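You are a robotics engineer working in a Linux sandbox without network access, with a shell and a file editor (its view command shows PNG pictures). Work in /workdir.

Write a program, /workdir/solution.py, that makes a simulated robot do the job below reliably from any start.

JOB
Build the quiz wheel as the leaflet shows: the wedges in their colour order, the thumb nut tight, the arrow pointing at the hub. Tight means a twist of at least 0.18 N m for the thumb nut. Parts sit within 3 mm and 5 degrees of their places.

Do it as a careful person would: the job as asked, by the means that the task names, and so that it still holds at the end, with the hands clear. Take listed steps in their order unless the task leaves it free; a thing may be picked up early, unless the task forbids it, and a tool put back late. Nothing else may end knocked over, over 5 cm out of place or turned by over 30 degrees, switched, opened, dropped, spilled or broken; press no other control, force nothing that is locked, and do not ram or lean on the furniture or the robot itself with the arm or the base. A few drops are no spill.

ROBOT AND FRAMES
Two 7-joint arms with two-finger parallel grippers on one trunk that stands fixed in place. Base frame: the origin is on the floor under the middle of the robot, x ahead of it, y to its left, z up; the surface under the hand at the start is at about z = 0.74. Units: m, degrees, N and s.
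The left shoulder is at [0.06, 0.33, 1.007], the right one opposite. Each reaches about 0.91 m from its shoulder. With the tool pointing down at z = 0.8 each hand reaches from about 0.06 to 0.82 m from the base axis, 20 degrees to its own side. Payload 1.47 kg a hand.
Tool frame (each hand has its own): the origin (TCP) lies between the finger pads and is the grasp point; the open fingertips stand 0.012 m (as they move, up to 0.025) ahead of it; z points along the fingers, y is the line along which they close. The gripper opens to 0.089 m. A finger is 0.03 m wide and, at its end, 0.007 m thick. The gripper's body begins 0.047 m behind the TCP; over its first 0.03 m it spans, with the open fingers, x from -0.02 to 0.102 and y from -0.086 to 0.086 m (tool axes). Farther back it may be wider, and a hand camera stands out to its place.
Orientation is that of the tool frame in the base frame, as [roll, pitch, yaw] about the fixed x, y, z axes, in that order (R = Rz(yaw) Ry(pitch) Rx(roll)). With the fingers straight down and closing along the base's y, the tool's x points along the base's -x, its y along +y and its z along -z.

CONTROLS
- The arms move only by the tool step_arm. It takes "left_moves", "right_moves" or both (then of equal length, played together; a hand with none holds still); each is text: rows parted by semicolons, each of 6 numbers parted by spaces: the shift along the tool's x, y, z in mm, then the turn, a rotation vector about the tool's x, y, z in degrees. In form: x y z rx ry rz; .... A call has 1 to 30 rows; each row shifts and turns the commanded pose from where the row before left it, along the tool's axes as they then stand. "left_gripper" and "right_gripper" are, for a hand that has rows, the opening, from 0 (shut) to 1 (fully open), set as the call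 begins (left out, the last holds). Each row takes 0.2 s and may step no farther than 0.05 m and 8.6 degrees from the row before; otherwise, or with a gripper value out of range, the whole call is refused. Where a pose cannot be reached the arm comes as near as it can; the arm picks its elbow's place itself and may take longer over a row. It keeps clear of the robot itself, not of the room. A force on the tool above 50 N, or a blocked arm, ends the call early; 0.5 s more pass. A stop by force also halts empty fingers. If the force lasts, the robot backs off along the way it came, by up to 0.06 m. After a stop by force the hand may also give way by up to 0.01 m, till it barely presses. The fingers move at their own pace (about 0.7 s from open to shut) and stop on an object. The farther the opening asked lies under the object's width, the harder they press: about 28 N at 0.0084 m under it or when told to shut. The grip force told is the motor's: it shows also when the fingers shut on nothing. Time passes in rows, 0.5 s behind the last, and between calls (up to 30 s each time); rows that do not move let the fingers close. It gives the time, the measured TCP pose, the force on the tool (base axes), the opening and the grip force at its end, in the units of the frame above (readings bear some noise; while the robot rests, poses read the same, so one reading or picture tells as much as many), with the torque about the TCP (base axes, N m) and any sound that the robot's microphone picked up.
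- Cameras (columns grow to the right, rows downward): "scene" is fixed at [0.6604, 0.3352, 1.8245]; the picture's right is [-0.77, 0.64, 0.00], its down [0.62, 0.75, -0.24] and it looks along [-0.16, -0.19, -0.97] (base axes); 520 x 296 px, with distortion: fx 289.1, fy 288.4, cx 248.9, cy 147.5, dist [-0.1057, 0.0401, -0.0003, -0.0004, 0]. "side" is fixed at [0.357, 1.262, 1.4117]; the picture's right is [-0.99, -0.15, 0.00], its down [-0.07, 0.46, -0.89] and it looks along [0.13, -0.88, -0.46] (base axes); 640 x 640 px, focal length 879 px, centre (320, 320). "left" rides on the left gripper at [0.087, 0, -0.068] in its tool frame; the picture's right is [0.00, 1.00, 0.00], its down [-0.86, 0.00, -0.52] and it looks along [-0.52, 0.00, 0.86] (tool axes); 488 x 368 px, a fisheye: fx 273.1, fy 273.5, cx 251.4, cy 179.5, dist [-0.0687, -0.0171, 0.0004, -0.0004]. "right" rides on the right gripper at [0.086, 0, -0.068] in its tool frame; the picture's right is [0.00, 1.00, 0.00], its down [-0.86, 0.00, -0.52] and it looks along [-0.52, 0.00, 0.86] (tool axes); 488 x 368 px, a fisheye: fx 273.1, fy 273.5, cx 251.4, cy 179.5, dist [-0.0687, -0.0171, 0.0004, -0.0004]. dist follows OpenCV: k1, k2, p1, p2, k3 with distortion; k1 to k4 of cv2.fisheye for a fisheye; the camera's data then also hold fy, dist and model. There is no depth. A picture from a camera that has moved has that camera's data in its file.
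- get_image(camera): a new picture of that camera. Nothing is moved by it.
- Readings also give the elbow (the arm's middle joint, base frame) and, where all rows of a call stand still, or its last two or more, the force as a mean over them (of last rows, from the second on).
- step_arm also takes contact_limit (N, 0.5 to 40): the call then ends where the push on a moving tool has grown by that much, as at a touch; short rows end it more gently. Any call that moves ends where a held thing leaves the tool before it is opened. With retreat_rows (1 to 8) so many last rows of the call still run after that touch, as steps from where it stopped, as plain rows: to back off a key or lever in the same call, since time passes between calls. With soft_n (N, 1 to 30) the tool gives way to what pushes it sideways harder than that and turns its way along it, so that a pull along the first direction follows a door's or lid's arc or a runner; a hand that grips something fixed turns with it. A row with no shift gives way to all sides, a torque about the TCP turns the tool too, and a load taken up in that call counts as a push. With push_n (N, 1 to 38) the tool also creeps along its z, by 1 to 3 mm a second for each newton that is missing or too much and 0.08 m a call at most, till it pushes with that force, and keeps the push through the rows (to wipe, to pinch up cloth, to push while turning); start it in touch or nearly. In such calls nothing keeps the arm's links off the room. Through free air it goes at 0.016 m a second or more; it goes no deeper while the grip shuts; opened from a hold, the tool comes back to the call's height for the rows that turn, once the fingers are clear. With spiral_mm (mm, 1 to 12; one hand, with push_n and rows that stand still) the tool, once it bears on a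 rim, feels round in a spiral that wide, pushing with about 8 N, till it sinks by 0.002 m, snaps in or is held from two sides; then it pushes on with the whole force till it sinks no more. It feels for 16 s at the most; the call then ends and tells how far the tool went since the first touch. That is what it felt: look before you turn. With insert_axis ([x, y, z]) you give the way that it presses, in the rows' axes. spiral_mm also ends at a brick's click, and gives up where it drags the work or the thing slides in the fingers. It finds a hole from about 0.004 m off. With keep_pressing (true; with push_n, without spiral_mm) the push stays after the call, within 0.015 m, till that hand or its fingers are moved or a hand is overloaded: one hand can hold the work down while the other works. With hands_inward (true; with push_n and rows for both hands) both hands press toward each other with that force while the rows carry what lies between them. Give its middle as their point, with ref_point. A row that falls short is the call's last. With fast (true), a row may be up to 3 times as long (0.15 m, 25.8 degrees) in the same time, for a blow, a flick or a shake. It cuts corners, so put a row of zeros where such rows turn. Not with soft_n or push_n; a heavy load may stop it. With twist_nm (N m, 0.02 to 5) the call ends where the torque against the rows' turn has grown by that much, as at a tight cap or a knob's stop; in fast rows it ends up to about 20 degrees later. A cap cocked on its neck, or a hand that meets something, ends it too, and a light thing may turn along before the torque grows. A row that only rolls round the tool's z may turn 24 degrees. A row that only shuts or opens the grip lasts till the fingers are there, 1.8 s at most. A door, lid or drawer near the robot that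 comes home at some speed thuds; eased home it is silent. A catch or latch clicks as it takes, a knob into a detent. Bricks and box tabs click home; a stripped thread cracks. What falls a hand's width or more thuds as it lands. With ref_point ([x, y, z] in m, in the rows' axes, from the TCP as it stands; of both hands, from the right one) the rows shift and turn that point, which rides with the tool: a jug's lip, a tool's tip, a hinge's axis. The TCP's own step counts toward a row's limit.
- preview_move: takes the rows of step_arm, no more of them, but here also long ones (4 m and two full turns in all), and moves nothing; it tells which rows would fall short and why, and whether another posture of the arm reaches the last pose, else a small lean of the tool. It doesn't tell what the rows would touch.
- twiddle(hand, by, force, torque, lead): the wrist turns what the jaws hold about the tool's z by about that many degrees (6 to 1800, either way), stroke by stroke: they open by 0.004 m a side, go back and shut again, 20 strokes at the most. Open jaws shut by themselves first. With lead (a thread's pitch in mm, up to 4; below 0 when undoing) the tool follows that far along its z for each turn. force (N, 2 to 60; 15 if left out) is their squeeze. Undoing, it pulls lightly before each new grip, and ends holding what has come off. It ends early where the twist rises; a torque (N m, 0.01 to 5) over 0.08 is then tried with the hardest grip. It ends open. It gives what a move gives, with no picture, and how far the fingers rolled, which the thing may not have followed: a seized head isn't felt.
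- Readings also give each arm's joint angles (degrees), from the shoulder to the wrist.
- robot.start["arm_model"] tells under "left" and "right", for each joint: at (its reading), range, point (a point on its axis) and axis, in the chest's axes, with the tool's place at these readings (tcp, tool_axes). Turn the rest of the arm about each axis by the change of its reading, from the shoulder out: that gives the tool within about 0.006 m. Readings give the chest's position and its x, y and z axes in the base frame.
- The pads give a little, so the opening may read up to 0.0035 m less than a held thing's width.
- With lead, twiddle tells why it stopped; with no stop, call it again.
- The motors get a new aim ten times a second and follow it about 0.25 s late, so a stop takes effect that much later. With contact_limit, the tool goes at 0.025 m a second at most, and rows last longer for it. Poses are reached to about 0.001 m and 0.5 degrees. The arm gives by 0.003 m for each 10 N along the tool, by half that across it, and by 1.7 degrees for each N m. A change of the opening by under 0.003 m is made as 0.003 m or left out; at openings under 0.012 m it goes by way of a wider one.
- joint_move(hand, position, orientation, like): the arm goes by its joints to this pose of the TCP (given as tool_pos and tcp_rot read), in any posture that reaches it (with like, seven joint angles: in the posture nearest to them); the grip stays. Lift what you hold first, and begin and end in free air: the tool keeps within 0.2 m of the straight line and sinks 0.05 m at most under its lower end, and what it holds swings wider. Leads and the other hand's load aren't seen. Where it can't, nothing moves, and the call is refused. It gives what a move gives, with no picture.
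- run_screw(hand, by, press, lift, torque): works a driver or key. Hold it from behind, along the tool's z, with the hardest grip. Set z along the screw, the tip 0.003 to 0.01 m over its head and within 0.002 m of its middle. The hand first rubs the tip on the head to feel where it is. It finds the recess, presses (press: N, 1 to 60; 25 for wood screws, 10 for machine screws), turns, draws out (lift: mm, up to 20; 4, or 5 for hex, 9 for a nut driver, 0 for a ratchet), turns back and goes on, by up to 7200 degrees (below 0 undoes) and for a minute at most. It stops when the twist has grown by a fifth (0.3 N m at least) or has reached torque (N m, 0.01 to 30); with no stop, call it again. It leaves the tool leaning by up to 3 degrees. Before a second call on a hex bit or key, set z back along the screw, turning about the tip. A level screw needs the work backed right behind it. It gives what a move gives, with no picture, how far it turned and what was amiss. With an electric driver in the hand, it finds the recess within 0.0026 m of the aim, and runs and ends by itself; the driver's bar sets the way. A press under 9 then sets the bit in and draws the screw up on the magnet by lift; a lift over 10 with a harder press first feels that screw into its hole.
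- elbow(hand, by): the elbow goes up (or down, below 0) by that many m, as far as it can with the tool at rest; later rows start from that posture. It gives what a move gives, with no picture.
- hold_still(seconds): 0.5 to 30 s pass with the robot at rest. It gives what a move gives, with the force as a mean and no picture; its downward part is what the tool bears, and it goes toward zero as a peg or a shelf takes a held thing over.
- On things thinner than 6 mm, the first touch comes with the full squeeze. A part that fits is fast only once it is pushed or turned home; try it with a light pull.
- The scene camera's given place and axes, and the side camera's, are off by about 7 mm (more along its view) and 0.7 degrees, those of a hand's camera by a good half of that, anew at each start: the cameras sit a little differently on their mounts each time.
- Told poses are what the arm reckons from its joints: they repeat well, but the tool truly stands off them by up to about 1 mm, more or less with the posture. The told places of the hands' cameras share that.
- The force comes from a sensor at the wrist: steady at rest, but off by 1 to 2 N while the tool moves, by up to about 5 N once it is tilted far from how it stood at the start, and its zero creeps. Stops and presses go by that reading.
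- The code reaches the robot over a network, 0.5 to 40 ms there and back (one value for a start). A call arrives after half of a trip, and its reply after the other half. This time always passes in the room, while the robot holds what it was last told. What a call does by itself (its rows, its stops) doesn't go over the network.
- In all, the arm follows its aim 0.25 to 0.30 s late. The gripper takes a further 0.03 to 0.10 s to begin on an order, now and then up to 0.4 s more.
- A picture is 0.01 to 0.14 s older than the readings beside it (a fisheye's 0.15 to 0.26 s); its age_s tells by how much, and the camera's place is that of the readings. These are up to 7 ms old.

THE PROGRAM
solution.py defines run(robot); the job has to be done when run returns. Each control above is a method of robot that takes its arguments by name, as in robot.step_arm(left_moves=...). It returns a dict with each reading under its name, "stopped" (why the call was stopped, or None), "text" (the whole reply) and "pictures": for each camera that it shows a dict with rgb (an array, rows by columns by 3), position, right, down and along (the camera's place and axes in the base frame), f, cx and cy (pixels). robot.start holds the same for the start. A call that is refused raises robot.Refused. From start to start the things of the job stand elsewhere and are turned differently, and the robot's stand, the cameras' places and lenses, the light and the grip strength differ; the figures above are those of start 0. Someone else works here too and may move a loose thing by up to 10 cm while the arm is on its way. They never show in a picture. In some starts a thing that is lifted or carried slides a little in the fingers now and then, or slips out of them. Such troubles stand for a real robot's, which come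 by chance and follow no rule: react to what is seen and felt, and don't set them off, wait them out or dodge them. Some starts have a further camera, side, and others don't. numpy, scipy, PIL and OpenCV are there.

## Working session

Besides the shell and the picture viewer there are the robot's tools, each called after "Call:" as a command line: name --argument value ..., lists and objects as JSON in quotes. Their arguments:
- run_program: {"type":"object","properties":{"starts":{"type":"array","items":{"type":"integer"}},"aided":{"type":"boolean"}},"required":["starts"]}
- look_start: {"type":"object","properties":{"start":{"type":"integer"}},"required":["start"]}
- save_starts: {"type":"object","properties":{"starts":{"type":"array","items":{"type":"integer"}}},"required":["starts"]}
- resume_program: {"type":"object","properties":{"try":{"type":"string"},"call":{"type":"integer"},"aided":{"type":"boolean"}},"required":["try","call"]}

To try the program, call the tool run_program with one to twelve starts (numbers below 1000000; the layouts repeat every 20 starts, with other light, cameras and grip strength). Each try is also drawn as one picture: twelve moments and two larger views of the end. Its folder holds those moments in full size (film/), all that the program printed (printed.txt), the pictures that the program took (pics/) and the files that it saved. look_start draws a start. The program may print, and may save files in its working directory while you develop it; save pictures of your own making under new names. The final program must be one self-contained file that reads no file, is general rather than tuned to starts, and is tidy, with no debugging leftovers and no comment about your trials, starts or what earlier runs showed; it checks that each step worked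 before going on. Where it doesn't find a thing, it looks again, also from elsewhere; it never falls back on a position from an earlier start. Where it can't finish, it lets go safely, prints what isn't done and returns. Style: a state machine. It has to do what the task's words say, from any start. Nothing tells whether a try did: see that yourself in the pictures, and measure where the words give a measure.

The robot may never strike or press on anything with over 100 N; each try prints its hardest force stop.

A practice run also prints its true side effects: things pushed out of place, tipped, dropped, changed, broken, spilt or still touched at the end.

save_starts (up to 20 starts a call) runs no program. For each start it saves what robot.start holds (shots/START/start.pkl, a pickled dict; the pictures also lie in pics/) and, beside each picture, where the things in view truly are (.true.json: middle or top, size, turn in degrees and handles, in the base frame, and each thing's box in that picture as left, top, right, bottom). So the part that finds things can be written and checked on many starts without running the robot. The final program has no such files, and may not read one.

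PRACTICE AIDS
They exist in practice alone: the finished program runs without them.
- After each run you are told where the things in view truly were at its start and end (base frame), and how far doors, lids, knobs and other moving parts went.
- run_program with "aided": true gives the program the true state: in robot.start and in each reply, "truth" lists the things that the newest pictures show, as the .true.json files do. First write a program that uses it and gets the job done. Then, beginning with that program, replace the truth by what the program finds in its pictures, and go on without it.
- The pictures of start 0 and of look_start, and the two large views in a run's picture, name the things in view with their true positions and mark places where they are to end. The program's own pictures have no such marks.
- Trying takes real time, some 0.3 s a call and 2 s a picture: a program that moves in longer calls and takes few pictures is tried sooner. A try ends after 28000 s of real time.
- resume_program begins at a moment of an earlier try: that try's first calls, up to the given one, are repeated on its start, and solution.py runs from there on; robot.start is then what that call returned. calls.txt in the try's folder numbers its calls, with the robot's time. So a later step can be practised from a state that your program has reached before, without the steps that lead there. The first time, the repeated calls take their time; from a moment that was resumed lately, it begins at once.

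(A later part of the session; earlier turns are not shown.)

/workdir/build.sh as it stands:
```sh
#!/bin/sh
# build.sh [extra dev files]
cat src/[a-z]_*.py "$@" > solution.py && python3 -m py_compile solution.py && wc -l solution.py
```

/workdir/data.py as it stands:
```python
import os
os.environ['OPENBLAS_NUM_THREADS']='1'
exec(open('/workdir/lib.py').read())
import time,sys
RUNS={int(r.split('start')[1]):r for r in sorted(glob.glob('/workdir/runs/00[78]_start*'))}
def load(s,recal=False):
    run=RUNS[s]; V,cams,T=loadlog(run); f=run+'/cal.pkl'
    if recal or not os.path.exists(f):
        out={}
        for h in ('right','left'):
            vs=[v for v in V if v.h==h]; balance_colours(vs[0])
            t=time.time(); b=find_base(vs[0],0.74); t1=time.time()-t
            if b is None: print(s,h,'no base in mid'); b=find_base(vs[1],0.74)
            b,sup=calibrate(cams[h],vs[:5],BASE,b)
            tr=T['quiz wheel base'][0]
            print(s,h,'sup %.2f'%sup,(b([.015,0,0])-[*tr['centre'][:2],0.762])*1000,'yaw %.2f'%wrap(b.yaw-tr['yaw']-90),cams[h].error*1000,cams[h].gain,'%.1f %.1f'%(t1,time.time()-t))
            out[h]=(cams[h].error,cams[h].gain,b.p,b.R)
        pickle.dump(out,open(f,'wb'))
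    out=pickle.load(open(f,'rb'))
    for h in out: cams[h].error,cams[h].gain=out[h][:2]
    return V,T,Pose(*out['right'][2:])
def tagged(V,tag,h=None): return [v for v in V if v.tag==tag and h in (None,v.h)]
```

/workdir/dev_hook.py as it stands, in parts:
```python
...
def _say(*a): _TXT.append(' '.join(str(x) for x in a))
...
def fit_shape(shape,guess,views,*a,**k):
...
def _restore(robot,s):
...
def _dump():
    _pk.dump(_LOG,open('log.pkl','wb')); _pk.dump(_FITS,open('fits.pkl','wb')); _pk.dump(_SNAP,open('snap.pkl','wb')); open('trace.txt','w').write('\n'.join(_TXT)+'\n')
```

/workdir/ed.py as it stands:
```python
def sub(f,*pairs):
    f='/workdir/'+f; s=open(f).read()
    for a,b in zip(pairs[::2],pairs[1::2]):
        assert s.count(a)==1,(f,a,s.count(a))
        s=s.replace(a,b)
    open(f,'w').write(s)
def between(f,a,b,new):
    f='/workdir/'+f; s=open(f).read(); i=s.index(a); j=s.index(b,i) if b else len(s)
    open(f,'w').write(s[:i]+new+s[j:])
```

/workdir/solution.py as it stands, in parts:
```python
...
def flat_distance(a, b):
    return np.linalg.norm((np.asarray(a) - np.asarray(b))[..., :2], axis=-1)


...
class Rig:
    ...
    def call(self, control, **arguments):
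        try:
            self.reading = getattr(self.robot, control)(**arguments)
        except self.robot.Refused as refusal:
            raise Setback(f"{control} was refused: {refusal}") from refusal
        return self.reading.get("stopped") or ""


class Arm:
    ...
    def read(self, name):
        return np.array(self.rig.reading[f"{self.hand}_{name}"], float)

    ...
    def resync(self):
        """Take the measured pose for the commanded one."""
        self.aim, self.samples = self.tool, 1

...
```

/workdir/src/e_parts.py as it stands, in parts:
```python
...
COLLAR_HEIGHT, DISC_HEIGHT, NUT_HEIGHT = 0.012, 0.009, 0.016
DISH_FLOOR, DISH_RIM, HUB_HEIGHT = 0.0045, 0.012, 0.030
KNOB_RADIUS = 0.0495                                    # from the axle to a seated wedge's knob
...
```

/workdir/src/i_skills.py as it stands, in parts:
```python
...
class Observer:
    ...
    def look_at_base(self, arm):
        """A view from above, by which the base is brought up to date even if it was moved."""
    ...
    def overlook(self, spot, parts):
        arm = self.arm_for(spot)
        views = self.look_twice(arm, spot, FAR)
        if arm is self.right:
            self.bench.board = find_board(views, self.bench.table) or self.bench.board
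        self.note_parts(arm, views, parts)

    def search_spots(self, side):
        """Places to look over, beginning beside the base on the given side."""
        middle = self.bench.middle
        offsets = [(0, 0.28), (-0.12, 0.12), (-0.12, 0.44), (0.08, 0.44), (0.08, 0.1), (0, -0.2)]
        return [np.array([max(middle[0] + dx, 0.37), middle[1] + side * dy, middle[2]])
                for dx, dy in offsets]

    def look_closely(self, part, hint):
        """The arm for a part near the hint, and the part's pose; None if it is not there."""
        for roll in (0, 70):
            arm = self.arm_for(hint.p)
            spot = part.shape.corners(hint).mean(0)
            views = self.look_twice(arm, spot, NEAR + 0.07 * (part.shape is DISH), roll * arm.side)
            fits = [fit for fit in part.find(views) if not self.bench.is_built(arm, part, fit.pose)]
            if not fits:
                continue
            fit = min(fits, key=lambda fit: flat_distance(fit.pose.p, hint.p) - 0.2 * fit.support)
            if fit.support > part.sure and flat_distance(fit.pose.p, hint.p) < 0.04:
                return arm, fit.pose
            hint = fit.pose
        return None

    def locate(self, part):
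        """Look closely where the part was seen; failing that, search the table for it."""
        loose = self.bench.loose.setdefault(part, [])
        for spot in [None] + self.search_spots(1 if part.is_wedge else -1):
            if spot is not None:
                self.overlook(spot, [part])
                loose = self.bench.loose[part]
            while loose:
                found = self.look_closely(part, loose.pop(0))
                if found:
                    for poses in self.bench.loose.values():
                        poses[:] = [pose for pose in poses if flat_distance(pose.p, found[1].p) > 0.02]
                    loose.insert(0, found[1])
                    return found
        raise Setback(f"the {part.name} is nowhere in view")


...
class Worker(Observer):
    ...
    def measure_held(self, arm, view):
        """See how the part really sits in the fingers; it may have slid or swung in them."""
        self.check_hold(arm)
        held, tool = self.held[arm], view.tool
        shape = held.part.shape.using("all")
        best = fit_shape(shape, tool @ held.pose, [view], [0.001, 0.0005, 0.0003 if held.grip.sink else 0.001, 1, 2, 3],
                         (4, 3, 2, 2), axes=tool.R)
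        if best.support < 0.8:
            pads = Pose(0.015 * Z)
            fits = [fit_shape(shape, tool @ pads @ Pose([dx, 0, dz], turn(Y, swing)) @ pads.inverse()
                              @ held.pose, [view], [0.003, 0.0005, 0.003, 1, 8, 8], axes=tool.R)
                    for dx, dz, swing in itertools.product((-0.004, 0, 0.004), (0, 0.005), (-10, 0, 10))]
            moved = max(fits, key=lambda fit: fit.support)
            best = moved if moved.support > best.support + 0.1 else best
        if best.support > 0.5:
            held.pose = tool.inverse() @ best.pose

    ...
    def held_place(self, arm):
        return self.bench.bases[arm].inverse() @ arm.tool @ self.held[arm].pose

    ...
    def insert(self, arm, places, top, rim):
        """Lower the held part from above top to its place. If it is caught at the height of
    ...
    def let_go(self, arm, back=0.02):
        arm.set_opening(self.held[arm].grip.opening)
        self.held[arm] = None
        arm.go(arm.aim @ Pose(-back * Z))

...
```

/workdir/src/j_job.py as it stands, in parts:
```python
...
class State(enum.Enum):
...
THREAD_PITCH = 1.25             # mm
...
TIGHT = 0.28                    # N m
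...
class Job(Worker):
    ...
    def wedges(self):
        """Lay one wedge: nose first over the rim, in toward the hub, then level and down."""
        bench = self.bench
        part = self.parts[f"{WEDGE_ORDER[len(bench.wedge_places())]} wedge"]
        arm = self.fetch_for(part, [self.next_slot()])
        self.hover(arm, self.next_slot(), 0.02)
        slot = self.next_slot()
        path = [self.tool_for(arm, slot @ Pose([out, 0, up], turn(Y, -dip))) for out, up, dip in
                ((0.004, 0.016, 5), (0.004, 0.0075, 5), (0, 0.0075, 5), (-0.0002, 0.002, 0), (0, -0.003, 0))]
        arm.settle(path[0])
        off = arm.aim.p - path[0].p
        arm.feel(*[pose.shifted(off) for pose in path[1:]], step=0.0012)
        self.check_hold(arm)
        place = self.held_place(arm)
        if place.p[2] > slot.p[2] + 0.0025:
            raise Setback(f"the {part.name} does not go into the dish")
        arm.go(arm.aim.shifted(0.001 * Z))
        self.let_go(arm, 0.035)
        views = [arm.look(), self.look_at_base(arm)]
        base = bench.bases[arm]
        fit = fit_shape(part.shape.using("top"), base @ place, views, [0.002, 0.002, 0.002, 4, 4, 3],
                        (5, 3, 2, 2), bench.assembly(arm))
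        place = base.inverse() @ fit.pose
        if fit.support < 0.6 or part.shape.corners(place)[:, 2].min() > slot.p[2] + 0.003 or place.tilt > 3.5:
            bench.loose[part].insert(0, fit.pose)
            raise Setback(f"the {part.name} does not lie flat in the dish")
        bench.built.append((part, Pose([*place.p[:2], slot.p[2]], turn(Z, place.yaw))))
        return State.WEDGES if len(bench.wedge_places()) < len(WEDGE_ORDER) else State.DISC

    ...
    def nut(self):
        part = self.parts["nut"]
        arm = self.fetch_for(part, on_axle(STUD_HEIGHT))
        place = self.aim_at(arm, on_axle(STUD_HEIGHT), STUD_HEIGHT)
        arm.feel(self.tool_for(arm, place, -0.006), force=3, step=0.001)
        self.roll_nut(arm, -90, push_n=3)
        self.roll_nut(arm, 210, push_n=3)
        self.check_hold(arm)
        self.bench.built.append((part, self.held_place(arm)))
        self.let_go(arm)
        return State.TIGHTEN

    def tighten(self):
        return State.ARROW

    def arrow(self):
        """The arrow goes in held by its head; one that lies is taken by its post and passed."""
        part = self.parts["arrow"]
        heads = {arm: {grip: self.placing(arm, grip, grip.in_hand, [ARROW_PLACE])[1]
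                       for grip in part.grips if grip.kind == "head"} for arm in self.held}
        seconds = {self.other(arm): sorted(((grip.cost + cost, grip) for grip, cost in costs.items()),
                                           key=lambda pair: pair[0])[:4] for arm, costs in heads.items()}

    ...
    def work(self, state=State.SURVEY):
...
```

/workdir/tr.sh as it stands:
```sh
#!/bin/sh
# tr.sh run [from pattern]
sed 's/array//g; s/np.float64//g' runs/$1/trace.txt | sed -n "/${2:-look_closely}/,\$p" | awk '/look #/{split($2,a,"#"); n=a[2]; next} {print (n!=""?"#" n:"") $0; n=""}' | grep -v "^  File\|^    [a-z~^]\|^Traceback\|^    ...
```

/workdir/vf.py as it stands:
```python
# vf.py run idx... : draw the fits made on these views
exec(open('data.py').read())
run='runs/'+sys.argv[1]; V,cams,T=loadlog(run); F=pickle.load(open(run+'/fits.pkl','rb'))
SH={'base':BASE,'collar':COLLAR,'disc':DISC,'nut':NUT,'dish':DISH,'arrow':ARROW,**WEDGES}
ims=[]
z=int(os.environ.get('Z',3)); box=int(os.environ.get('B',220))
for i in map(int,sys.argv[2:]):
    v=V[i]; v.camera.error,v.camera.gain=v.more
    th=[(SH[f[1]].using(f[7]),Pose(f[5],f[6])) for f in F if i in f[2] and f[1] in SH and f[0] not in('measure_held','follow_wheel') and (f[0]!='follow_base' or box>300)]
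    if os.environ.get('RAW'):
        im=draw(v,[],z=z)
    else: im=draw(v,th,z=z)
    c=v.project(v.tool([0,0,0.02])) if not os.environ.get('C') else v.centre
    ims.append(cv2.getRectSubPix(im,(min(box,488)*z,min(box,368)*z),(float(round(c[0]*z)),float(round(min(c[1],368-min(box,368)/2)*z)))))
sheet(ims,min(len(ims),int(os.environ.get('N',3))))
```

```bash
cd /workdir && cat > e.py <<'EOF'
exec(open('ed.py').read())
sub('src/i_skills.py',
'''    def look_closely(self, part, hint):
        """The arm for a part near the hint, and the part's pose; None if it is not there."""
''','''    def review(self, views, found):
        """Correct or strike what was noted around a part that close views have just shown."""
        for part, poses in self.bench.loose.items():
            kept = []
            for pose in poses:
                if flat_distance(pose.p, found.p) < 0.12:
                    fit = fit_shape(part.shape, pose, views, loose(0.01, 10), (12, 8, 5, 3, 2, 2))
                    if fit.count > 40 and fit.support < 0.55 or flat_distance(fit.pose.p, found.p) < 0.02:
                        continue
                    pose = fit.pose if fit.count > 40 else pose
                kept.append(pose)
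            poses[:] = kept

    def look_closely(self, part, hint):
        """The arm for a part near the hint, and the part's pose; None if it is not there."""
''',
'''< 0.04:
                return arm, fit.pose
''','''< 0.04:
                self.review(views, fit.pose)
                self.bench.loose[part].insert(0, fit.pose)
                return arm, fit.pose
''',
'''        loose = self.bench.loose.setdefault(part, [])
        for spot in [None] + self.search_spots(1 if part.is_wedge else -1):
            if spot is not None:
                self.overlook(spot, [part])
                loose = self.bench.loose[part]
            while loose:
                found = self.look_closely(part, loose.pop(0))
                if found:
                    for poses in self.bench.loose.values():
                        poses[:] = [pose for pose in poses if flat_distance(pose.p, found[1].p) > 0.02]
                    loose.insert(0, found[1])
                    return found
''','''        for spot in [None] + self.search_spots(1 if part.is_wedge else -1):
            if spot is not None:
                self.overlook(spot, [part])
            while self.bench.loose.get(part):
                found = self.look_closely(part, self.bench.loose[part].pop(0))
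                if found:
                    return found
''',
'moved if moved.support > best.support + 0.1 else best','moved if moved.support > max(0.75, best.support + 0.12) else best')
sub('src/j_job.py',
'((0.004, 0.016, 5), (0.004, 0.0075, 5),','((0.007, 0.016, 5), (0.007, 0.0075, 5),',
'''        self.bench.built.append((part, self.held_place(arm)))
        self.let_go(arm)
        return State.TIGHTEN

    def tighten(self):
''','''        return State.TIGHTEN

    def tighten(self):
        arm = self.right
        for _ in range(3):
            if self.rig.call("twiddle", hand=arm.hand, by=1800, lead=THREAD_PITCH, torque=TIGHT):
                break
        arm.resync()
        self.bench.built.append((self.parts["nut"], self.held_place(arm)))
        self.let_go(arm)
        self.look_at_base(arm)
''')
sub('src/e_parts.py','0.0045, 0.012, 0.030','0.005, 0.012, 0.030')
EOF
python3 e.py
cat > mkres.py <<'EOF'
# mkres.py RUN CALL [extra dev file] : build solution.py that resumes there
import sys,pickle,os
s=pickle.load(open(f'runs/{sys.argv[1]}/snap.pkl','rb'))[int(sys.argv[2])]
open('dev_resume.py','w').write(f'''

_S={s!r}
def run(robot):
    try:
        j=_restore(robot,_S)
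        globals().get('_experiment',lambda j:j.work(State[_S['state']]))(j)
    except Exception as e:
        _say(_tb.format_exc()); print(repr(e))
    finally:
        _dump()
''')
os.system('./build.sh dev_hook.py dev_resume.py '+' '.join(sys.argv[3:])+' && python3 -c "import solution"')
print(s['state'])
EOF
python3 mkres.py 013_start0 278; sed -n 276,281p runs/013_start0/calls.txt | cut -c1-150
```

```text
1838 solution.py
WEDGES
276 452.3 s step_arm
277 453.3 s hold_still
278 453.3 s get_image
279 455.6 s step_arm
280 456.7 s hold_still
281 456.7 s get_image
```

Call:
resume_program --try "013_start0" --call 278 --aided true

```text
start 0: the program ran to its end; ended at 992 s after 237 calls; force stops 0; side effects: wheel wedge blue2 is still touched; picture: runs/014_start0/film.png
truly, at the start (base frame, m): quiz wheel base middle [0.564, 0.043, 0.782], turned -88.0 degrees; bearing collar middle [0.557, -0.099, 0.758], turned -115.0 degrees; wheel dish middle [0.62, -0.241, 0.767], turned 89.0 degrees; blue wedge middle [0.657, 0.338, 0.761], turned -92.0 degrees; yellow wedge middle [0.685, 0.195, 0.761], turned 22.0 degrees; red wedge middle [0.461, 0.238, 0.761], turned -98.0 degrees; green wedge middle [0.461, 0.338, 0.761], turned -84.0 degrees; blue wedge middle [0.559, 0.338, 0.761], turned -99.0 degrees; yellow wedge middle [0.559, 0.238, 0.761], turned -93.0 degrees; red wedge middle [0.606, 0.499, 0.76], turned -64.0 degrees; green wedge middle [0.453, 0.481, 0.761], turned 46.0 degrees; hub disc middle [0.621, -0.087, 0.756], turned -79.0 degrees; arrow pointer middle [0.431, -0.375, 0.755], turned -56.0 degrees; thumb nut middle [0.483, -0.321, 0.76], turned -40.0 degrees; wheel parts board middle [0.58, -0.24, 0.758], turned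 -91.0 degrees; wedge board middle [0.56, 0.338, 0.744], turned -90.0 degrees
truly, at the end (base frame, m): quiz wheel base middle [0.519, 0.116, 0.782], turned -92.0 degrees; bearing collar middle [0.504, 0.116, 0.768], turned -83.0 degrees; wheel dish middle [0.503, 0.116, 0.789], turned 114.0 degrees; blue wedge middle [0.445, 0.112, 0.792], turned 94.0 degrees; yellow wedge middle [0.546, 0.076, 0.792], turned -133.0 degrees; red wedge middle [0.506, 0.058, 0.792], turned -177.0 degrees; green wedge middle [0.539, 0.161, 0.792], turned -41.0 degrees; blue wedge middle [0.356, 0.443, 0.977], turned -60.0 degrees; yellow wedge middle [0.459, 0.153, 0.792], turned 49.0 degrees; red wedge middle [0.498, 0.173, 0.792], turned 4.0 degrees; green wedge middle [0.465, 0.073, 0.792], turned 138.0 degrees; hub disc middle [0.621, -0.087, 0.756], turned -79.0 degrees; arrow pointer middle [0.431, -0.375, 0.755], turned -56.0 degrees; thumb nut middle [0.483, -0.321, 0.76], turned -40.0 degrees; wedge board middle [0.56, 0.352, 0.744], turned -92.0 degrees; wheel parts board middle [0.58, -0.24, 0.758], turned -91.0 degrees
Setback while trying to lay the wedges in their colour order: there is no way to grip the red wedge as it lies.
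Setback while trying to lay the wedges in their colour order: the red wedge does not go into the dish.
Setback while trying to lay the wedges in their colour order: the red wedge does not go into the dish.
Setback while trying to lay the wedges in their colour order: left hand: the arm fell short.
Setback while trying to lay the wedges in their colour order: the blue wedge does not go into the dish.
Setback while trying to lay the wedges in their colour order: the base is not where it was.
Setback while trying to lay the wedges in their colour order: the base is not where it was.
Setback while trying to lay the wedges in their colour order: the base is not where it was.
Setback while trying to lay the wedges in their colour order: the base is not where it was.
```

```bash
cd /workdir; ./tr.sh 014_start0 "STATE WEDGES" 210 | head -130
```

```text
STATE WEDGES call 278 t 453.3
#1   fit review collar sup 0.23 n69 moved [-3.5 -3.9  4.3] [-13.   -2.    1.3]
   fit review red sup 0.57 n178 moved [ 4.  -4.9  6.3] [15.5  7.8 -7. ]
  look_closely call 285 cpu 2.2 ('red wedge', '[454.5 241.1 748. ] yaw -8.4 tilt 1.4')
  plan_grip SETBACK there is no way to grip the red wedge as it lies
SETBACK WEDGES there is no way to grip the red wedge as it lies
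#2   fit follow_base group8 sup 0.89 n565 moved [-0.1  0.1 -0. ] [-0.  0.  0.]
STATE WEDGES call 290 t 468.8
#4   fit review red sup 0.53 n178 moved [ 4.6  0.1 -3.4] [-4.4  3.8 -1. ]
  look_closely call 297 cpu 2.2 ('red wedge', '[454.4 241.3 747.7] yaw -8.3 tilt 2.1')
  plan_grip call 297 cpu 0.2 ('round', 'cost 0.0 lean 2 roll 24 open 27')
#5   fit take red sup 0.75 n98 moved [-0.6 -0.7 -0.5] [ 0.8  0.3 -0.2]
   call 302 step_arm left {'contact_limit': 4} -> row 15 (left): touch [454.9 241.9 784. ] F [-0.1, 0.0, 1.3] T [0.0, 0.01, 0.01] w 0.0272 t 486.1
  take call 303 cpu 0.1 ('red wedge', 0.0128, ([-1.1,  0. ,  0. ]))
#6   fit measure_held red sup 0.41 n101 moved [ 0.4  0.5 -0.1] [ 0.2 -0.5  1.9]
  measure_held call 307 cpu 0.7 (([-3. , -1.2, -3.2]), ([ -0.7, -12.8,  -2.4]), 0.0128)
   fit follow_base group8 sup 0.83 n386 moved [ 0.3  0.4 -0.1] [ 0.  0. -0.]
   call 310 step_arm left {'contact_limit': 4} -> row 9 (left): touch [552.9  -8.1 821.6] F [0.1, -0.9, 3.9] T [0.23, 0.09, 0.02] w 0.0128 t 498.7
SETBACK WEDGES the red wedge does not go into the dish
#7   fit follow_base group8 sup 0.86 n596 moved [-0.3  0.1  0. ] [0. 0. 0.]
STATE WEDGES call 317 t 510.8
#8   fit measure_held red sup 0.68 n90 moved [ 0.4 -0.3  0.1] [-1.  -0.4 -1.6]
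  measure_held call 321 cpu 0.5 (([-2.6, -1.4, -3.2]), ([ -0.9, -11.7,  -0.8]), 0.0128)
   fit follow_base group8 sup 0.89 n321 moved [ 0.3 -0.2 -0. ] [ 0.   0.  -0.1]
   call 325 step_arm left {'contact_limit': 4} -> row 16 (left): touch [551.9  -0.3 821.2] F [0.3, -0.9, 1.8] T [0.18, 0.03, 0.01] w 0.0128 t 527.8
SETBACK WEDGES the red wedge does not go into the dish
   call 329 step_arm left {'contact_limit': 4} -> row 8 (left): touch [450.8 239.8 788.3] F [-0.2, -0.2, -0.5] T [-0.01, 0.0, 0.01] w 0.0128 t 535.6
  let_go red wedge [-91.8 201.2  -6.2] yaw -9.8 tilt 1.9 F [-0.2 -0.2 -0.5] call 329
#9   fit follow_base group8 sup 0.84 n565 moved [-0.5  0.   0. ] [-0.  0. -0.]
STATE WEDGES call 335 t 542.4
#11  look_closely call 342 cpu 1.9 ('red wedge', '[455.6 240.3 748.2] yaw -10.0 tilt 0.4')
  plan_grip call 342 cpu 0.2 ('round', 'cost 0.0 lean 0 roll 23 open 27')
#12   fit take red sup 0.79 n98 moved [-0.9  0.6 -0.8] [ 0.7 -0.4 -0.2]
   call 347 step_arm left {'contact_limit': 4} -> row 15 (left): touch [454.7 240.6 783.5] F [-0.3, 0.7, 1.4] T [-0.1, -0.02, 0.01] w 0.0272 t 559.3
  take call 348 cpu 0.1 ('red wedge', 0.0128, ([-0.3,  0. ,  0. ]))
#13   fit measure_held red sup 0.81 n101 moved [ 1.4  1.5 -0.2] [ 0.3 -0.2  0.2]
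  measure_held call 352 cpu 0.0 (([-1. , -1.9,  0.2]), ([ 0.3, -0.2, -0.2]), 0.0128)
   fit follow_base group8 sup 0.81 n389 moved [-0.1  0.7  0.1] [ 0.  -0.  -0.1]
   call 356 step_arm left {'contact_limit': 4} -> row 26 (left): touch [552.7  -8.  814.5] F [0.0, 0.5, 1.4] T [-0.03, 0.01, 0.0] w 0.0128 t 575.6
  let_go red wedge [  1.4 -49.8  17.7] yaw -88.4 tilt 0.1 F [0.1 0.6 0.4] call 357
#15   fit follow_wheel group5 sup 0.72 n310 moved [ 0.6 -0.7 -0. ] [-0.   0.   1.1]
   fit follow_base group8 sup 0.82 n568 moved [ 0.5 -0.5  0. ] [-0.   0.   0.1]
   fit wedges red sup 1.00 n138 moved [-0.3  0.9 -0.2] [ 0.3  0.  -0.2]
STATE WEDGES call 365 t 584.5
#17  look_closely call 372 cpu 1.6 ('yellow wedge', '[690.3 188.2 749.3] yaw 111.8 tilt 2.9')
  plan_grip call 372 cpu 0.0 ('round', 'cost 0.1 lean 3 roll 84 open 27')
#18   fit take yellow sup 0.73 n96 moved [ 0.5 -0.   0.6] [ 1.6  2.1 -0.4]
   call 377 step_arm left {'contact_limit': 4} -> row 15 (left): touch [691.5 188.8 784.2] F [0.0, 0.2, 1.0] T [-0.01, 0.04, 0.0] w 0.0272 t 602.8
  take call 378 cpu 0.1 ('yellow wedge', 0.0128, ([-0.4,  0. ,  0. ]))
#19   fit measure_held yellow sup 0.70 n84 moved [ 0.4 -0.1  0. ] [-1.3  0.  -0.5]
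  measure_held call 382 cpu 0.5 (([-1.5, -1.9,  0.2]), ([-0.4,  1.5, -1.8]), 0.0128)
   fit follow_wheel group6 sup 0.64 n272 moved [ 0.1 -0.3  0.1] [ 0.   0.  -2.4]
   fit follow_wheel group6 sup 0.66 n274 moved [ 0.  -0.3  0.1] [0.  0.  3.5]
   fit follow_wheel group6 sup 0.62 n291 moved [ 0.2 -0.4  0. ] [ 0.   0.  -5.9]
   fit follow_wheel group6 sup 0.67 n274 moved [ 0.1 -0.3  0.1] [0.  0.  9.5]
   fit follow_wheel group6 sup 0.30 n266 moved [ 0.3 -0.3  0. ] [ 0.   0.  -3.8]
   fit follow_wheel group6 sup 0.25 n255 moved [ 0.5 -0.3  0. ] [ 0.   0.  -1.5]
   fit follow_wheel group6 sup 0.26 n264 moved [ 0.1 -0.3  0. ] [0.  0.  0.1]
   fit follow_wheel group6 sup 0.24 n248 moved [ 0.6 -0.4  0. ] [ 0.  -0.  -0.3]
   fit follow_wheel group6 sup 0.20 n279 moved [ 0.3 -0.3  0. ] [0.  0.  2.6]
   fit follow_wheel group6 sup 0.19 n233 moved [ 0.6 -0.4  0. ] [ 0.  -0.  -0.3]
   fit follow_wheel group6 sup 0.20 n279 moved [ 0.3 -0.3  0. ] [ 0.   0.  -3.3]
   fit follow_wheel group6 sup 0.20 n230 moved [ 0.6 -0.4  0. ] [-0.  -0.   3.2]
   fit follow_wheel group6 sup 0.15 n282 moved [ 0.1 -0.3  0. ] [ 0.   0.  -6.3]
   fit follow_wheel group6 sup 0.05 n248 moved [ 0.3 -0.3  0. ] [ 0.  -0.   0.1]
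   fit follow_wheel group6 sup 0.05 n286 moved [ 0.4 -0.3 -0. ] [-0.   0.  -4.3]
   fit follow_wheel group6 sup 0.02 n251 moved [ 0.1 -0.1 -0. ] [ 0.  -0.   3.6]
   fit follow_wheel group6 sup 0.02 n287 moved [ 0.1 -0.4 -0. ] [ 0.   0.  -6.8]
   fit follow_wheel group6 sup 0.00 n242 moved [ 0.1 -0.1 -0. ] [-0.   0.  -2.5]
   fit follow_wheel group6 sup 0.00 n263 moved [0. 0. 0.] [0. 0. 0.]
   fit follow_wheel group6 sup 0.00 n216 moved [ 0.1 -0.1 -0. ] [-0.   0.  -1.5]
   fit follow_wheel group6 sup 0.00 n264 moved [0. 0. 0.] [-0.  0.  0.]
   fit follow_wheel group6 sup 0.00 n200 moved [-0.  0.  0.] [ 0.  -0.   0.2]
   fit follow_wheel group6 sup 0.00 n275 moved [ 0.1 -0.1 -0. ] [ 0.  -0.   1.9]
   fit follow_wheel group6 sup 0.00 n187 moved [-0.  0.  0.] [ 0.  -0.   0.3]
   fit follow_wheel group6 sup 0.01 n287 moved [ 0.1  0.  -0. ] [0.  0.  1.9]
   fit follow_wheel group6 sup 0.00 n167 moved [0. 0. 0.] [-0.  0.  0.]
   fit follow_wheel group6 sup 0.02 n286 moved [-0.   0.2  0. ] [-0.   0.  -3.4]
   fit follow_wheel group6 sup 0.00 n169 moved [0. 0. 0.] [-0.  0.  0.]
   fit follow_wheel group6 sup 0.00 n299 moved [0. 0. 0.] [-0.  0.  0.]
   fit follow_wheel group6 sup 0.00 n203 moved [0. 0. 0.] [-0.  0.  0.]
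   fit follow_wheel group6 sup 0.00 n289 moved [-0.  -0.3 -0. ] [ 0.  -0.   1.1]
   fit follow_wheel group6 sup 0.00 n221 moved [ 0. -0. -0.] [-0.   0.  -0.9]
   fit follow_wheel group6 sup 0.01 n287 moved [-0.2 -0.3  0. ] [-0.  -0.  -4.7]
   fit follow_wheel group6 sup 0.00 n214 moved [-0.  0.  0.] [ 0.  -0.   0.6]
   fit follow_wheel group6 sup 0.00 n300 moved [-0.1 -0.2  0. ] [ 0.  -0.  -0.2]
   fit follow_wheel group6 sup 0.00 n193 moved [-0.  0.  0.] [ 0.  -0.   0.6]
   fit follow_wheel group6 sup 0.00 n322 moved [-0.1 -0.2  0. ] [ 0.  -0.  -0.3]
   fit follow_wheel group6 sup 0.00 n182 moved [0. 0. 0.] [-0.  0.  0.]
   fit follow_wheel group6 sup 0.00 n318 moved [-0.  0.  0.] [-0.   0.  -1.4]
   fit follow_wheel group6 sup 0.01 n155 moved [-0.4  0.  -0. ] [ 0.   0.  -0.6]
   fit follow_wheel group6 sup 0.00 n331 moved [0. 0. 0.] [0. 0. 0.]
   fit follow_wheel group6 sup 0.01 n138 moved [-0.4  0.  -0. ] [ 0.   0.  -0.7]
   fit follow_wheel group6 sup 0.00 n331 moved [-0.1 -0.2  0. ] [ 0.  -0.  -0.1]
   fit follow_wheel group6 sup 0.00 n165 moved [0. 0. 0.] [-0.  0.  0.]
   fit follow_wheel group6 sup 0.01 n304 moved [-0.  0.  0.] [-0. -0.  0.]
   fit follow_wheel group6 sup 0.05 n176 moved [-0.1 -0.2 -0. ] [ 0.   0.  -0.4]
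   fit follow_wheel group6 sup 0.05 n268 moved [ 0.5 -0.1  0. ] [-0.   0.   1.2]
   fit follow_wheel group6 sup 0.12 n208 moved [ 0.1 -0.1  0. ] [-0.   0.  -4.8]
   fit follow_wheel group6 sup 0.08 n269 moved [ 0.3 -0.   0. ] [ 0.  -0.   0.4]
   fit follow_wheel group6 sup 0.19 n205 moved [ 0.1 -0.1  0. ] [-0.   0.  -2.9]
   fit follow_wheel group6 sup 0.10 n287 moved [ 0.3 -0.   0. ] [ 0.  -0.   2.4]
   fit follow_wheel group6 sup 0.18 n207 moved [-0.1 -0.1 -0. ] [ 0.  -0.   1.1]
   fit follow_wheel group6 sup 0.12 n292 moved [ 0.3 -0.1  0. ] [ 0.  -0.  -1.9]
   fit follow_wheel group6 sup 0.18 n213 moved [ 1.3 -1.2 -0. ] [ 0.   0.  -0.6]
   fit follow_wheel group6 sup 0.14 n278 moved [-0.9  1.4  0. ] [ 0. -0. -0.]
   fit follow_wheel group6 sup 0.51 n231 moved [-0.1 -0.  -0. ] [  0.   -0.  -10.6]
   fit follow_wheel group6 sup 0.20 n276 moved [0.1 0.  0. ] [ 0.  -0.   1.2]
   fit follow_wheel group6 sup 0.62 n247 moved [-0.2 -0.1 -0.1] [ 0.  -0.  -5.2]
   fit follow_wheel group6 sup 0.49 n236 moved [ 0.8 -1.   0. ] [ 0.  -0.   5.9]
   fit follow_base group9 sup 0.73 n528 moved [-0.2 -0.1 -0. ] [0. 0. 0.]
   call 386 step_arm left {'contact_limit': 4} -> row 26 (left): touch [584.8   5.7 814.9] F [0.0, 0.4, 0.7] T [-0.11, 0.0, 0.01] w 0.0128 t 630.9
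  let_go yellow wedge [ 34.2 -36.1  18.1] yaw -46.6 tilt 0.1 F [0.2 0.6 0. ] call 387
#21   fit follow_wheel group6 sup 0.59 n365 moved [-0.8  0.6 -0.1] [-0.  -0.   0.6]
   fit follow_wheel group6 sup 0.58 n365 moved [-0.7  0.7 -0.1] [-0.  -0.   6.5]
   fit follow_wheel group6 sup 0.67 n365 moved [-0. -0. -0.] [ 0.   0.  -4.1]
   fit follow_wheel group6 sup 0.39 n366 moved [-0.2  0.1 -0. ] [-0.   0.   5.1]
   fit follow_wheel group6 sup 0.34 n365 moved [-0. -0. -0.] [-0.   0.  -0.7]
   fit follow_wheel group6 sup 0.28 n402 moved [-0.2  0.2 -0. ] [-0.   0.   0.2]
   fit follow_wheel group6 sup 0.28 n365 moved [ 0.1 -0.1 -0. ] [-0.  -0.   1.2]
   fit follow_wheel group6 sup 0.22 n402 moved [-0.1  0.2 -0. ] [ 0.  -0.  -1.6]
   fit follow_wheel group6 sup 0.24 n365 moved [ 0.1 -0.2 -0. ] [ 0.  -0.   2.5]
   fit follow_wheel group6 sup 0.19 n402 moved [-0.1  0.2 -0. ] [-0.  -0.   2.5]
   fit follow_wheel group6 sup 0.24 n365 moved [ 0.1 -0.2 -0. ] [ 0.  -0.  -3.4]
   fit follow_wheel group6 sup 0.15 n402 moved [-0.   0.2 -0. ] [-0.  -0.   4.6]
   fit follow_wheel group6 sup 0.12 n365 moved [ 0.4 -0.2 -0. ] [-0.  -0.  -3.1]
   fit follow_wheel group6 sup 0.03 n402 moved [ 0.3 -0.1 -0. ] [ 0.  -0.  -0.3]
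   fit follow_wheel group6 sup 0.05 n358 moved [ 0.5 -0.4 -0. ] [-0. -0. -3.]
   fit follow_wheel group6 sup 0.02 n402 moved [ 0.3  0.2 -0. ] [-0.  -0.   5.2]
   fit follow_wheel group6 sup 0.00 n401 moved [0. 0. 0.] [-0.  0.  0.]
```

```bash
cd /workdir && sed -i 's/^sed .s\/array/grep -v "fit follow_wheel" runs\/$1\/trace.txt | &/; s/ runs\/$1\/trace.txt | sed -n/ | sed -n/' tr.sh && cat tr.sh && ./tr.sh 014_start0 "call 387" 200 | head -50; RAW=1 B=488 Z=1 N=3 C=1 python3 vf.py 014_start0 6 8 13 19 21 25 26 27 28
```

```text
#!/bin/sh
# tr.sh run [from pattern]
grep -v "fit follow_wheel" runs/$1/trace.txt | sed 's/array//g; s/np.float64//g' | sed -n "/${2:-look_closely}/,\$p" | awk '/look #/{split($2,a,"#"); n=a[2]; next} {print (n!=""?"#" n:"") $0; n=""}' | grep -v "^  File\|^    [a-z~^]\|^Traceback\|^      *[~^]" | cut -c1-${3:-230}
  let_go yellow wedge [ 34.2 -36.1  18.1] yaw -46.6 tilt 0.1 F [0.2 0.6 0. ] call 387
#21   fit follow_base group9 sup 0.79 n626 moved [-0.1  0.1 -0. ] [ 0.   0.  -0.1]
   fit wedges yellow sup 1.00 n102 moved [-0.1  0.5 -0.5] [ 0.5 -0.4  0.2]
STATE WEDGES call 395 t 640.1
#25  look_closely call 410 cpu 3.0 ('blue wedge', '[551.8 341.  747.2] yaw -9.7 tilt 1.6')
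  plan_grip call 410 cpu 0.1 ('round', 'cost 0.0 lean 2 roll -21 open 27')
#26   fit take blue sup 1.00 n105 moved [-0.3  0.4 -0.6] [-0.1  0.9  0.3]
   call 415 step_arm left {'contact_limit': 4} -> row 15 (left): touch [551.4 342.3 783.8] F [0.0, 0.6, 0.7] T [-0.08, 0.0, 0.01] w 0.0268 t 678.4
  take call 416 cpu 0.1 ('blue wedge', 0.0128, ([-0.2,  0. ,  0. ]))
#27   fit measure_held blue sup 0.63 n105 moved [1.7 0.5 0. ] [-0.4 -0.3 -0.3]
  measure_held call 420 cpu 0.5 (([ 0.4, -1.3,  1.5]), ([-1. , -0.5, -0.5]), 0.0128)
   fit follow_base group10 sup 0.71 n418 moved [-0.5  0.6  0. ] [-0.  0. -0.]
SETBACK WEDGES left hand: the arm fell short
#28   fit follow_base group10 sup 0.03 n753 moved [-0.8  0.1  0. ] [0.  0.  0.1]
#30   fit follow_base group10 sup 0.65 n751 moved [0.5 0.1 0.2] [-0.   0.   0.1]
STATE WEDGES call 436 t 738.3
#31   fit measure_held blue sup 0.12 n109 moved [0.2 0.3 0.1] [ 0.5 -0.8  0.6]
  measure_held call 440 cpu 0.5 (([ 0.4, -1.3,  1.5]), ([-1. , -0.5, -0.5]), 0.0128)
   fit follow_base group10 sup 0.73 n421 moved [-0.9  0.1  0.1] [0.  0.  0.1]
   call 444 step_arm left {'contact_limit': 4} -> row 5 (left): touch [537.6 107.2 829.8] F [0.6, 1.6, 0.5] T [-0.02, -0.02, -0.05] w 0.0128 t 786.5
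SETBACK WEDGES the blue wedge does not go into the dish
#32   fit follow_base group10 sup 0.03 n722 moved [-0.1  1.7  0. ] [-0.   0.  -0.4]
#34   fit follow_base group10 sup 0.60 n725 moved [-0.2 -0.2  0.1] [ 0.  -0.   0.2]
   call 460 step_arm left {'contact_limit': 4} -> row 12 (left): touch [550.5 340.  783.3] F [0.1, 0.3, 0.8] T [-0.05, 0.05, 0.01] w 0.0128 t 847.6
  let_go blue wedge [ 40.1 225.  -15.2] yaw -8.1 tilt 1.8 F [0.1 0.3 0.8] call 460
#35   fit follow_base group10 sup 0.66 n720 moved [-0.5  0.5  0. ] [ 0.  -0.  -0.2]
STATE WEDGES call 467 t 858.6
#39  look_closely call 482 cpu 3.6 ('blue wedge', '[555.5 339.5 747.5] yaw -9.2 tilt 2.4')
  plan_grip call 482 cpu 0.1 ('round', 'cost 0.0 lean 2 roll -20 open 27')
#40   fit take blue sup 1.00 n105 moved [-0.6 -0.3 -1.4] [-0.2  1.8  0.2]
   call 487 step_arm left {'contact_limit': 4} -> row 14 (left): touch [554.8 339.8 782.4] F [0.0, 0.1, 0.5] T [-0.04, 0.01, 0.0] w 0.0265 t 902.3
  take call 488 cpu 0.1 ('blue wedge', 0.0128, ([-0.2,  0. ,  0. ]))
#41   fit measure_held blue sup 0.65 n107 moved [ 0.6  0.2 -0. ] [-0.5  0.4 -0.9]
  measure_held call 492 cpu 0.6 (([-0.9, -1. ,  2.1]), ([-1.1, -1.4, -0.1]), 0.0128)
   fit follow_base group10 sup 0.49 n426 moved [-0.3  0.7  0. ] [-0.  -0.  -0.5]
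SETBACK WEDGES the base is not where it was
#42   fit follow_base group10 sup 0.58 n724 moved [-0.1 -0.7  0.1] [-0.  -0.   0.6]
#44   fit follow_base group10 sup 0.58 n724 moved [-1.4  0.1  0. ] [-0.  -0.   0.2]
#45   fit follow_base group10 sup 0.57 n724 moved [-1.4  0.1  0. ] [-0.  -0.   0.2]
#47   fit follow_base group10 sup 0.59 n727 moved [-1.8 -0.  -0. ] [-0. -0.  0.]
```

View /workdir/v/a.png

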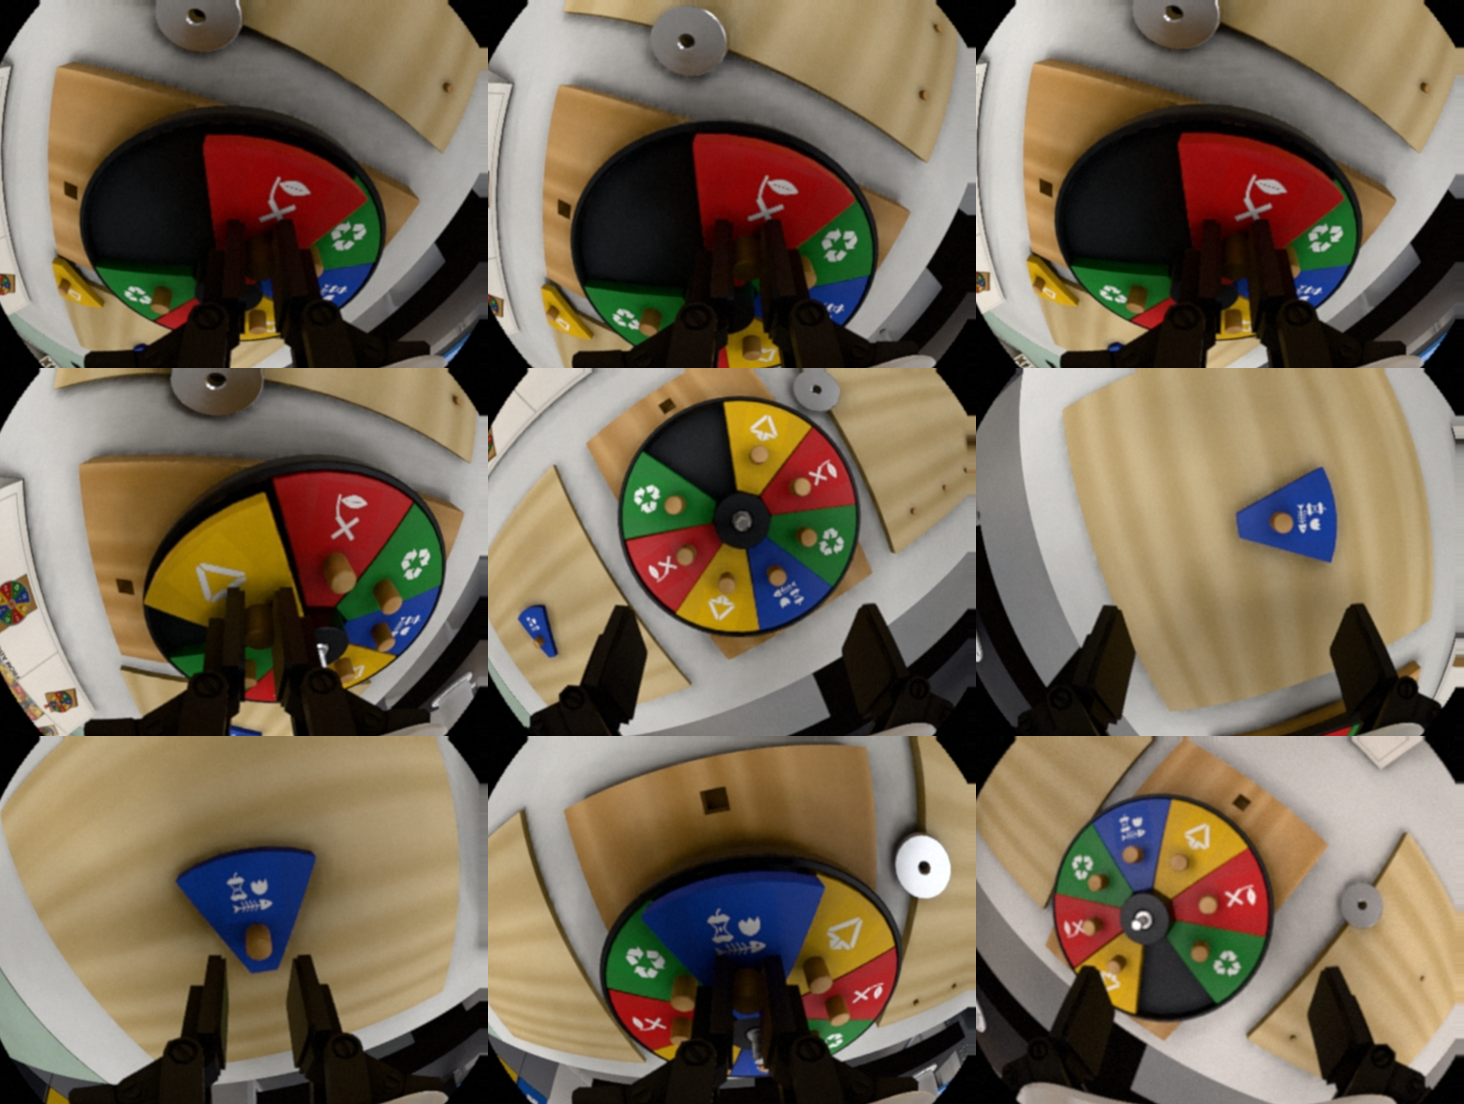

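```bash
cd /workdir && ls runs/014_start0 runs/014_start0/film; head -3 runs/014_start0/calls.txt; grep -n "^41[5-9] \|^42[0-9] " runs/014_start0/calls.txt; python3 - <<'EOF'
import pickle
L=pickle.load(open('/workdir/runs/014_start0/log.pkl','rb'))
for i in (26,27,28,31):
    tag,h,r,rr,*m=L[i]
    print(i,tag,h,rr['time_s'],rr['left_tool_pos'],rr['left_tcp_rot'],rr['left_joint angles'],rr['left_elbow'],rr['right_tool_pos'])
    print([(t['centre'],t['yaw']) for t in r['truth'] if 'base' in t['name']])
EOF
```

```text
runs/014_start0:
calls.txt
film
film.png
fits.pkl
log.pkl
pics
printed.txt
snap.pkl
solution.py
trace.txt

runs/014_start0/film:
00_0s.png
01_46s.png
02_75s.png
03_123s.png
04_175s.png
05_218s.png
06_308s.png
07_385s.png
08_534s.png
09_755s.png
10_841s.png
11_992s.png
1 4.4 s joint_move
2 7.9 s joint_move
3 11.5 s step_arm
415:415 678.4 s step_arm
416:416 679.8 s step_arm
417:417 681.1 s step_arm
418:418 684.1 s step_arm
419:419 685.1 s hold_still
420:420 685.1 s get_image
421:421 702.8 s step_arm
422:422 704.0 s step_arm
423:423 705.1 s step_arm
424:424 706.1 s step_arm
425:425 707.0 s step_arm
426:426 713.4 s step_arm
427:427 714.3 s step_arm
428:428 718.3 s step_arm
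429:429 719.3 s hold_still
26 take left 674.9 [0.5501, 0.342, 0.8198] [179.6, -1.4, -19.8] [-33.9, 18.3, 32.9, 123.9, -13.8, 40.2, -11.7] [0.187, 0.381, 1.2709] [0.3499, -0.4402, 0.9999]
[([0.564, 0.043, 0.782], -88.0)]
27 take left 685.1 [0.6008, 0.0437, 0.8347] [179.7, -0.1, -9.2] [2.8, 39.6, 32.2, 89.6, -23.5, 57.4, 32.6] [0.279, 0.291, 1.2039] [0.35, -0.4401, 0.9999]
[([0.564, 0.043, 0.782], -88.0)]
28 measure_held right 719.3 [0.3503, 0.4403, 1.0] [-179.9, 0.1, 20.6] [-150.0, 44.4, 141.1, 139.7, -26.6, 79.0, 26.1] [-0.0759, 0.4461, 1.2449] [0.5156, 0.0179, 0.9086]
[([0.513, 0.069, 0.782], -91.0)]
31 measure_held left 761.3 [0.4662, 0.0366, 0.8352] [-179.0, -0.5, -143.8] [-92.9, -26.0, 125.3, 119.4, 29.9, 48.1, -129.3] [0.1109, 0.1771, 1.2571] [0.3498, -0.4401, 1.0003]
[([0.513, 0.069, 0.782], -91.0)]
```

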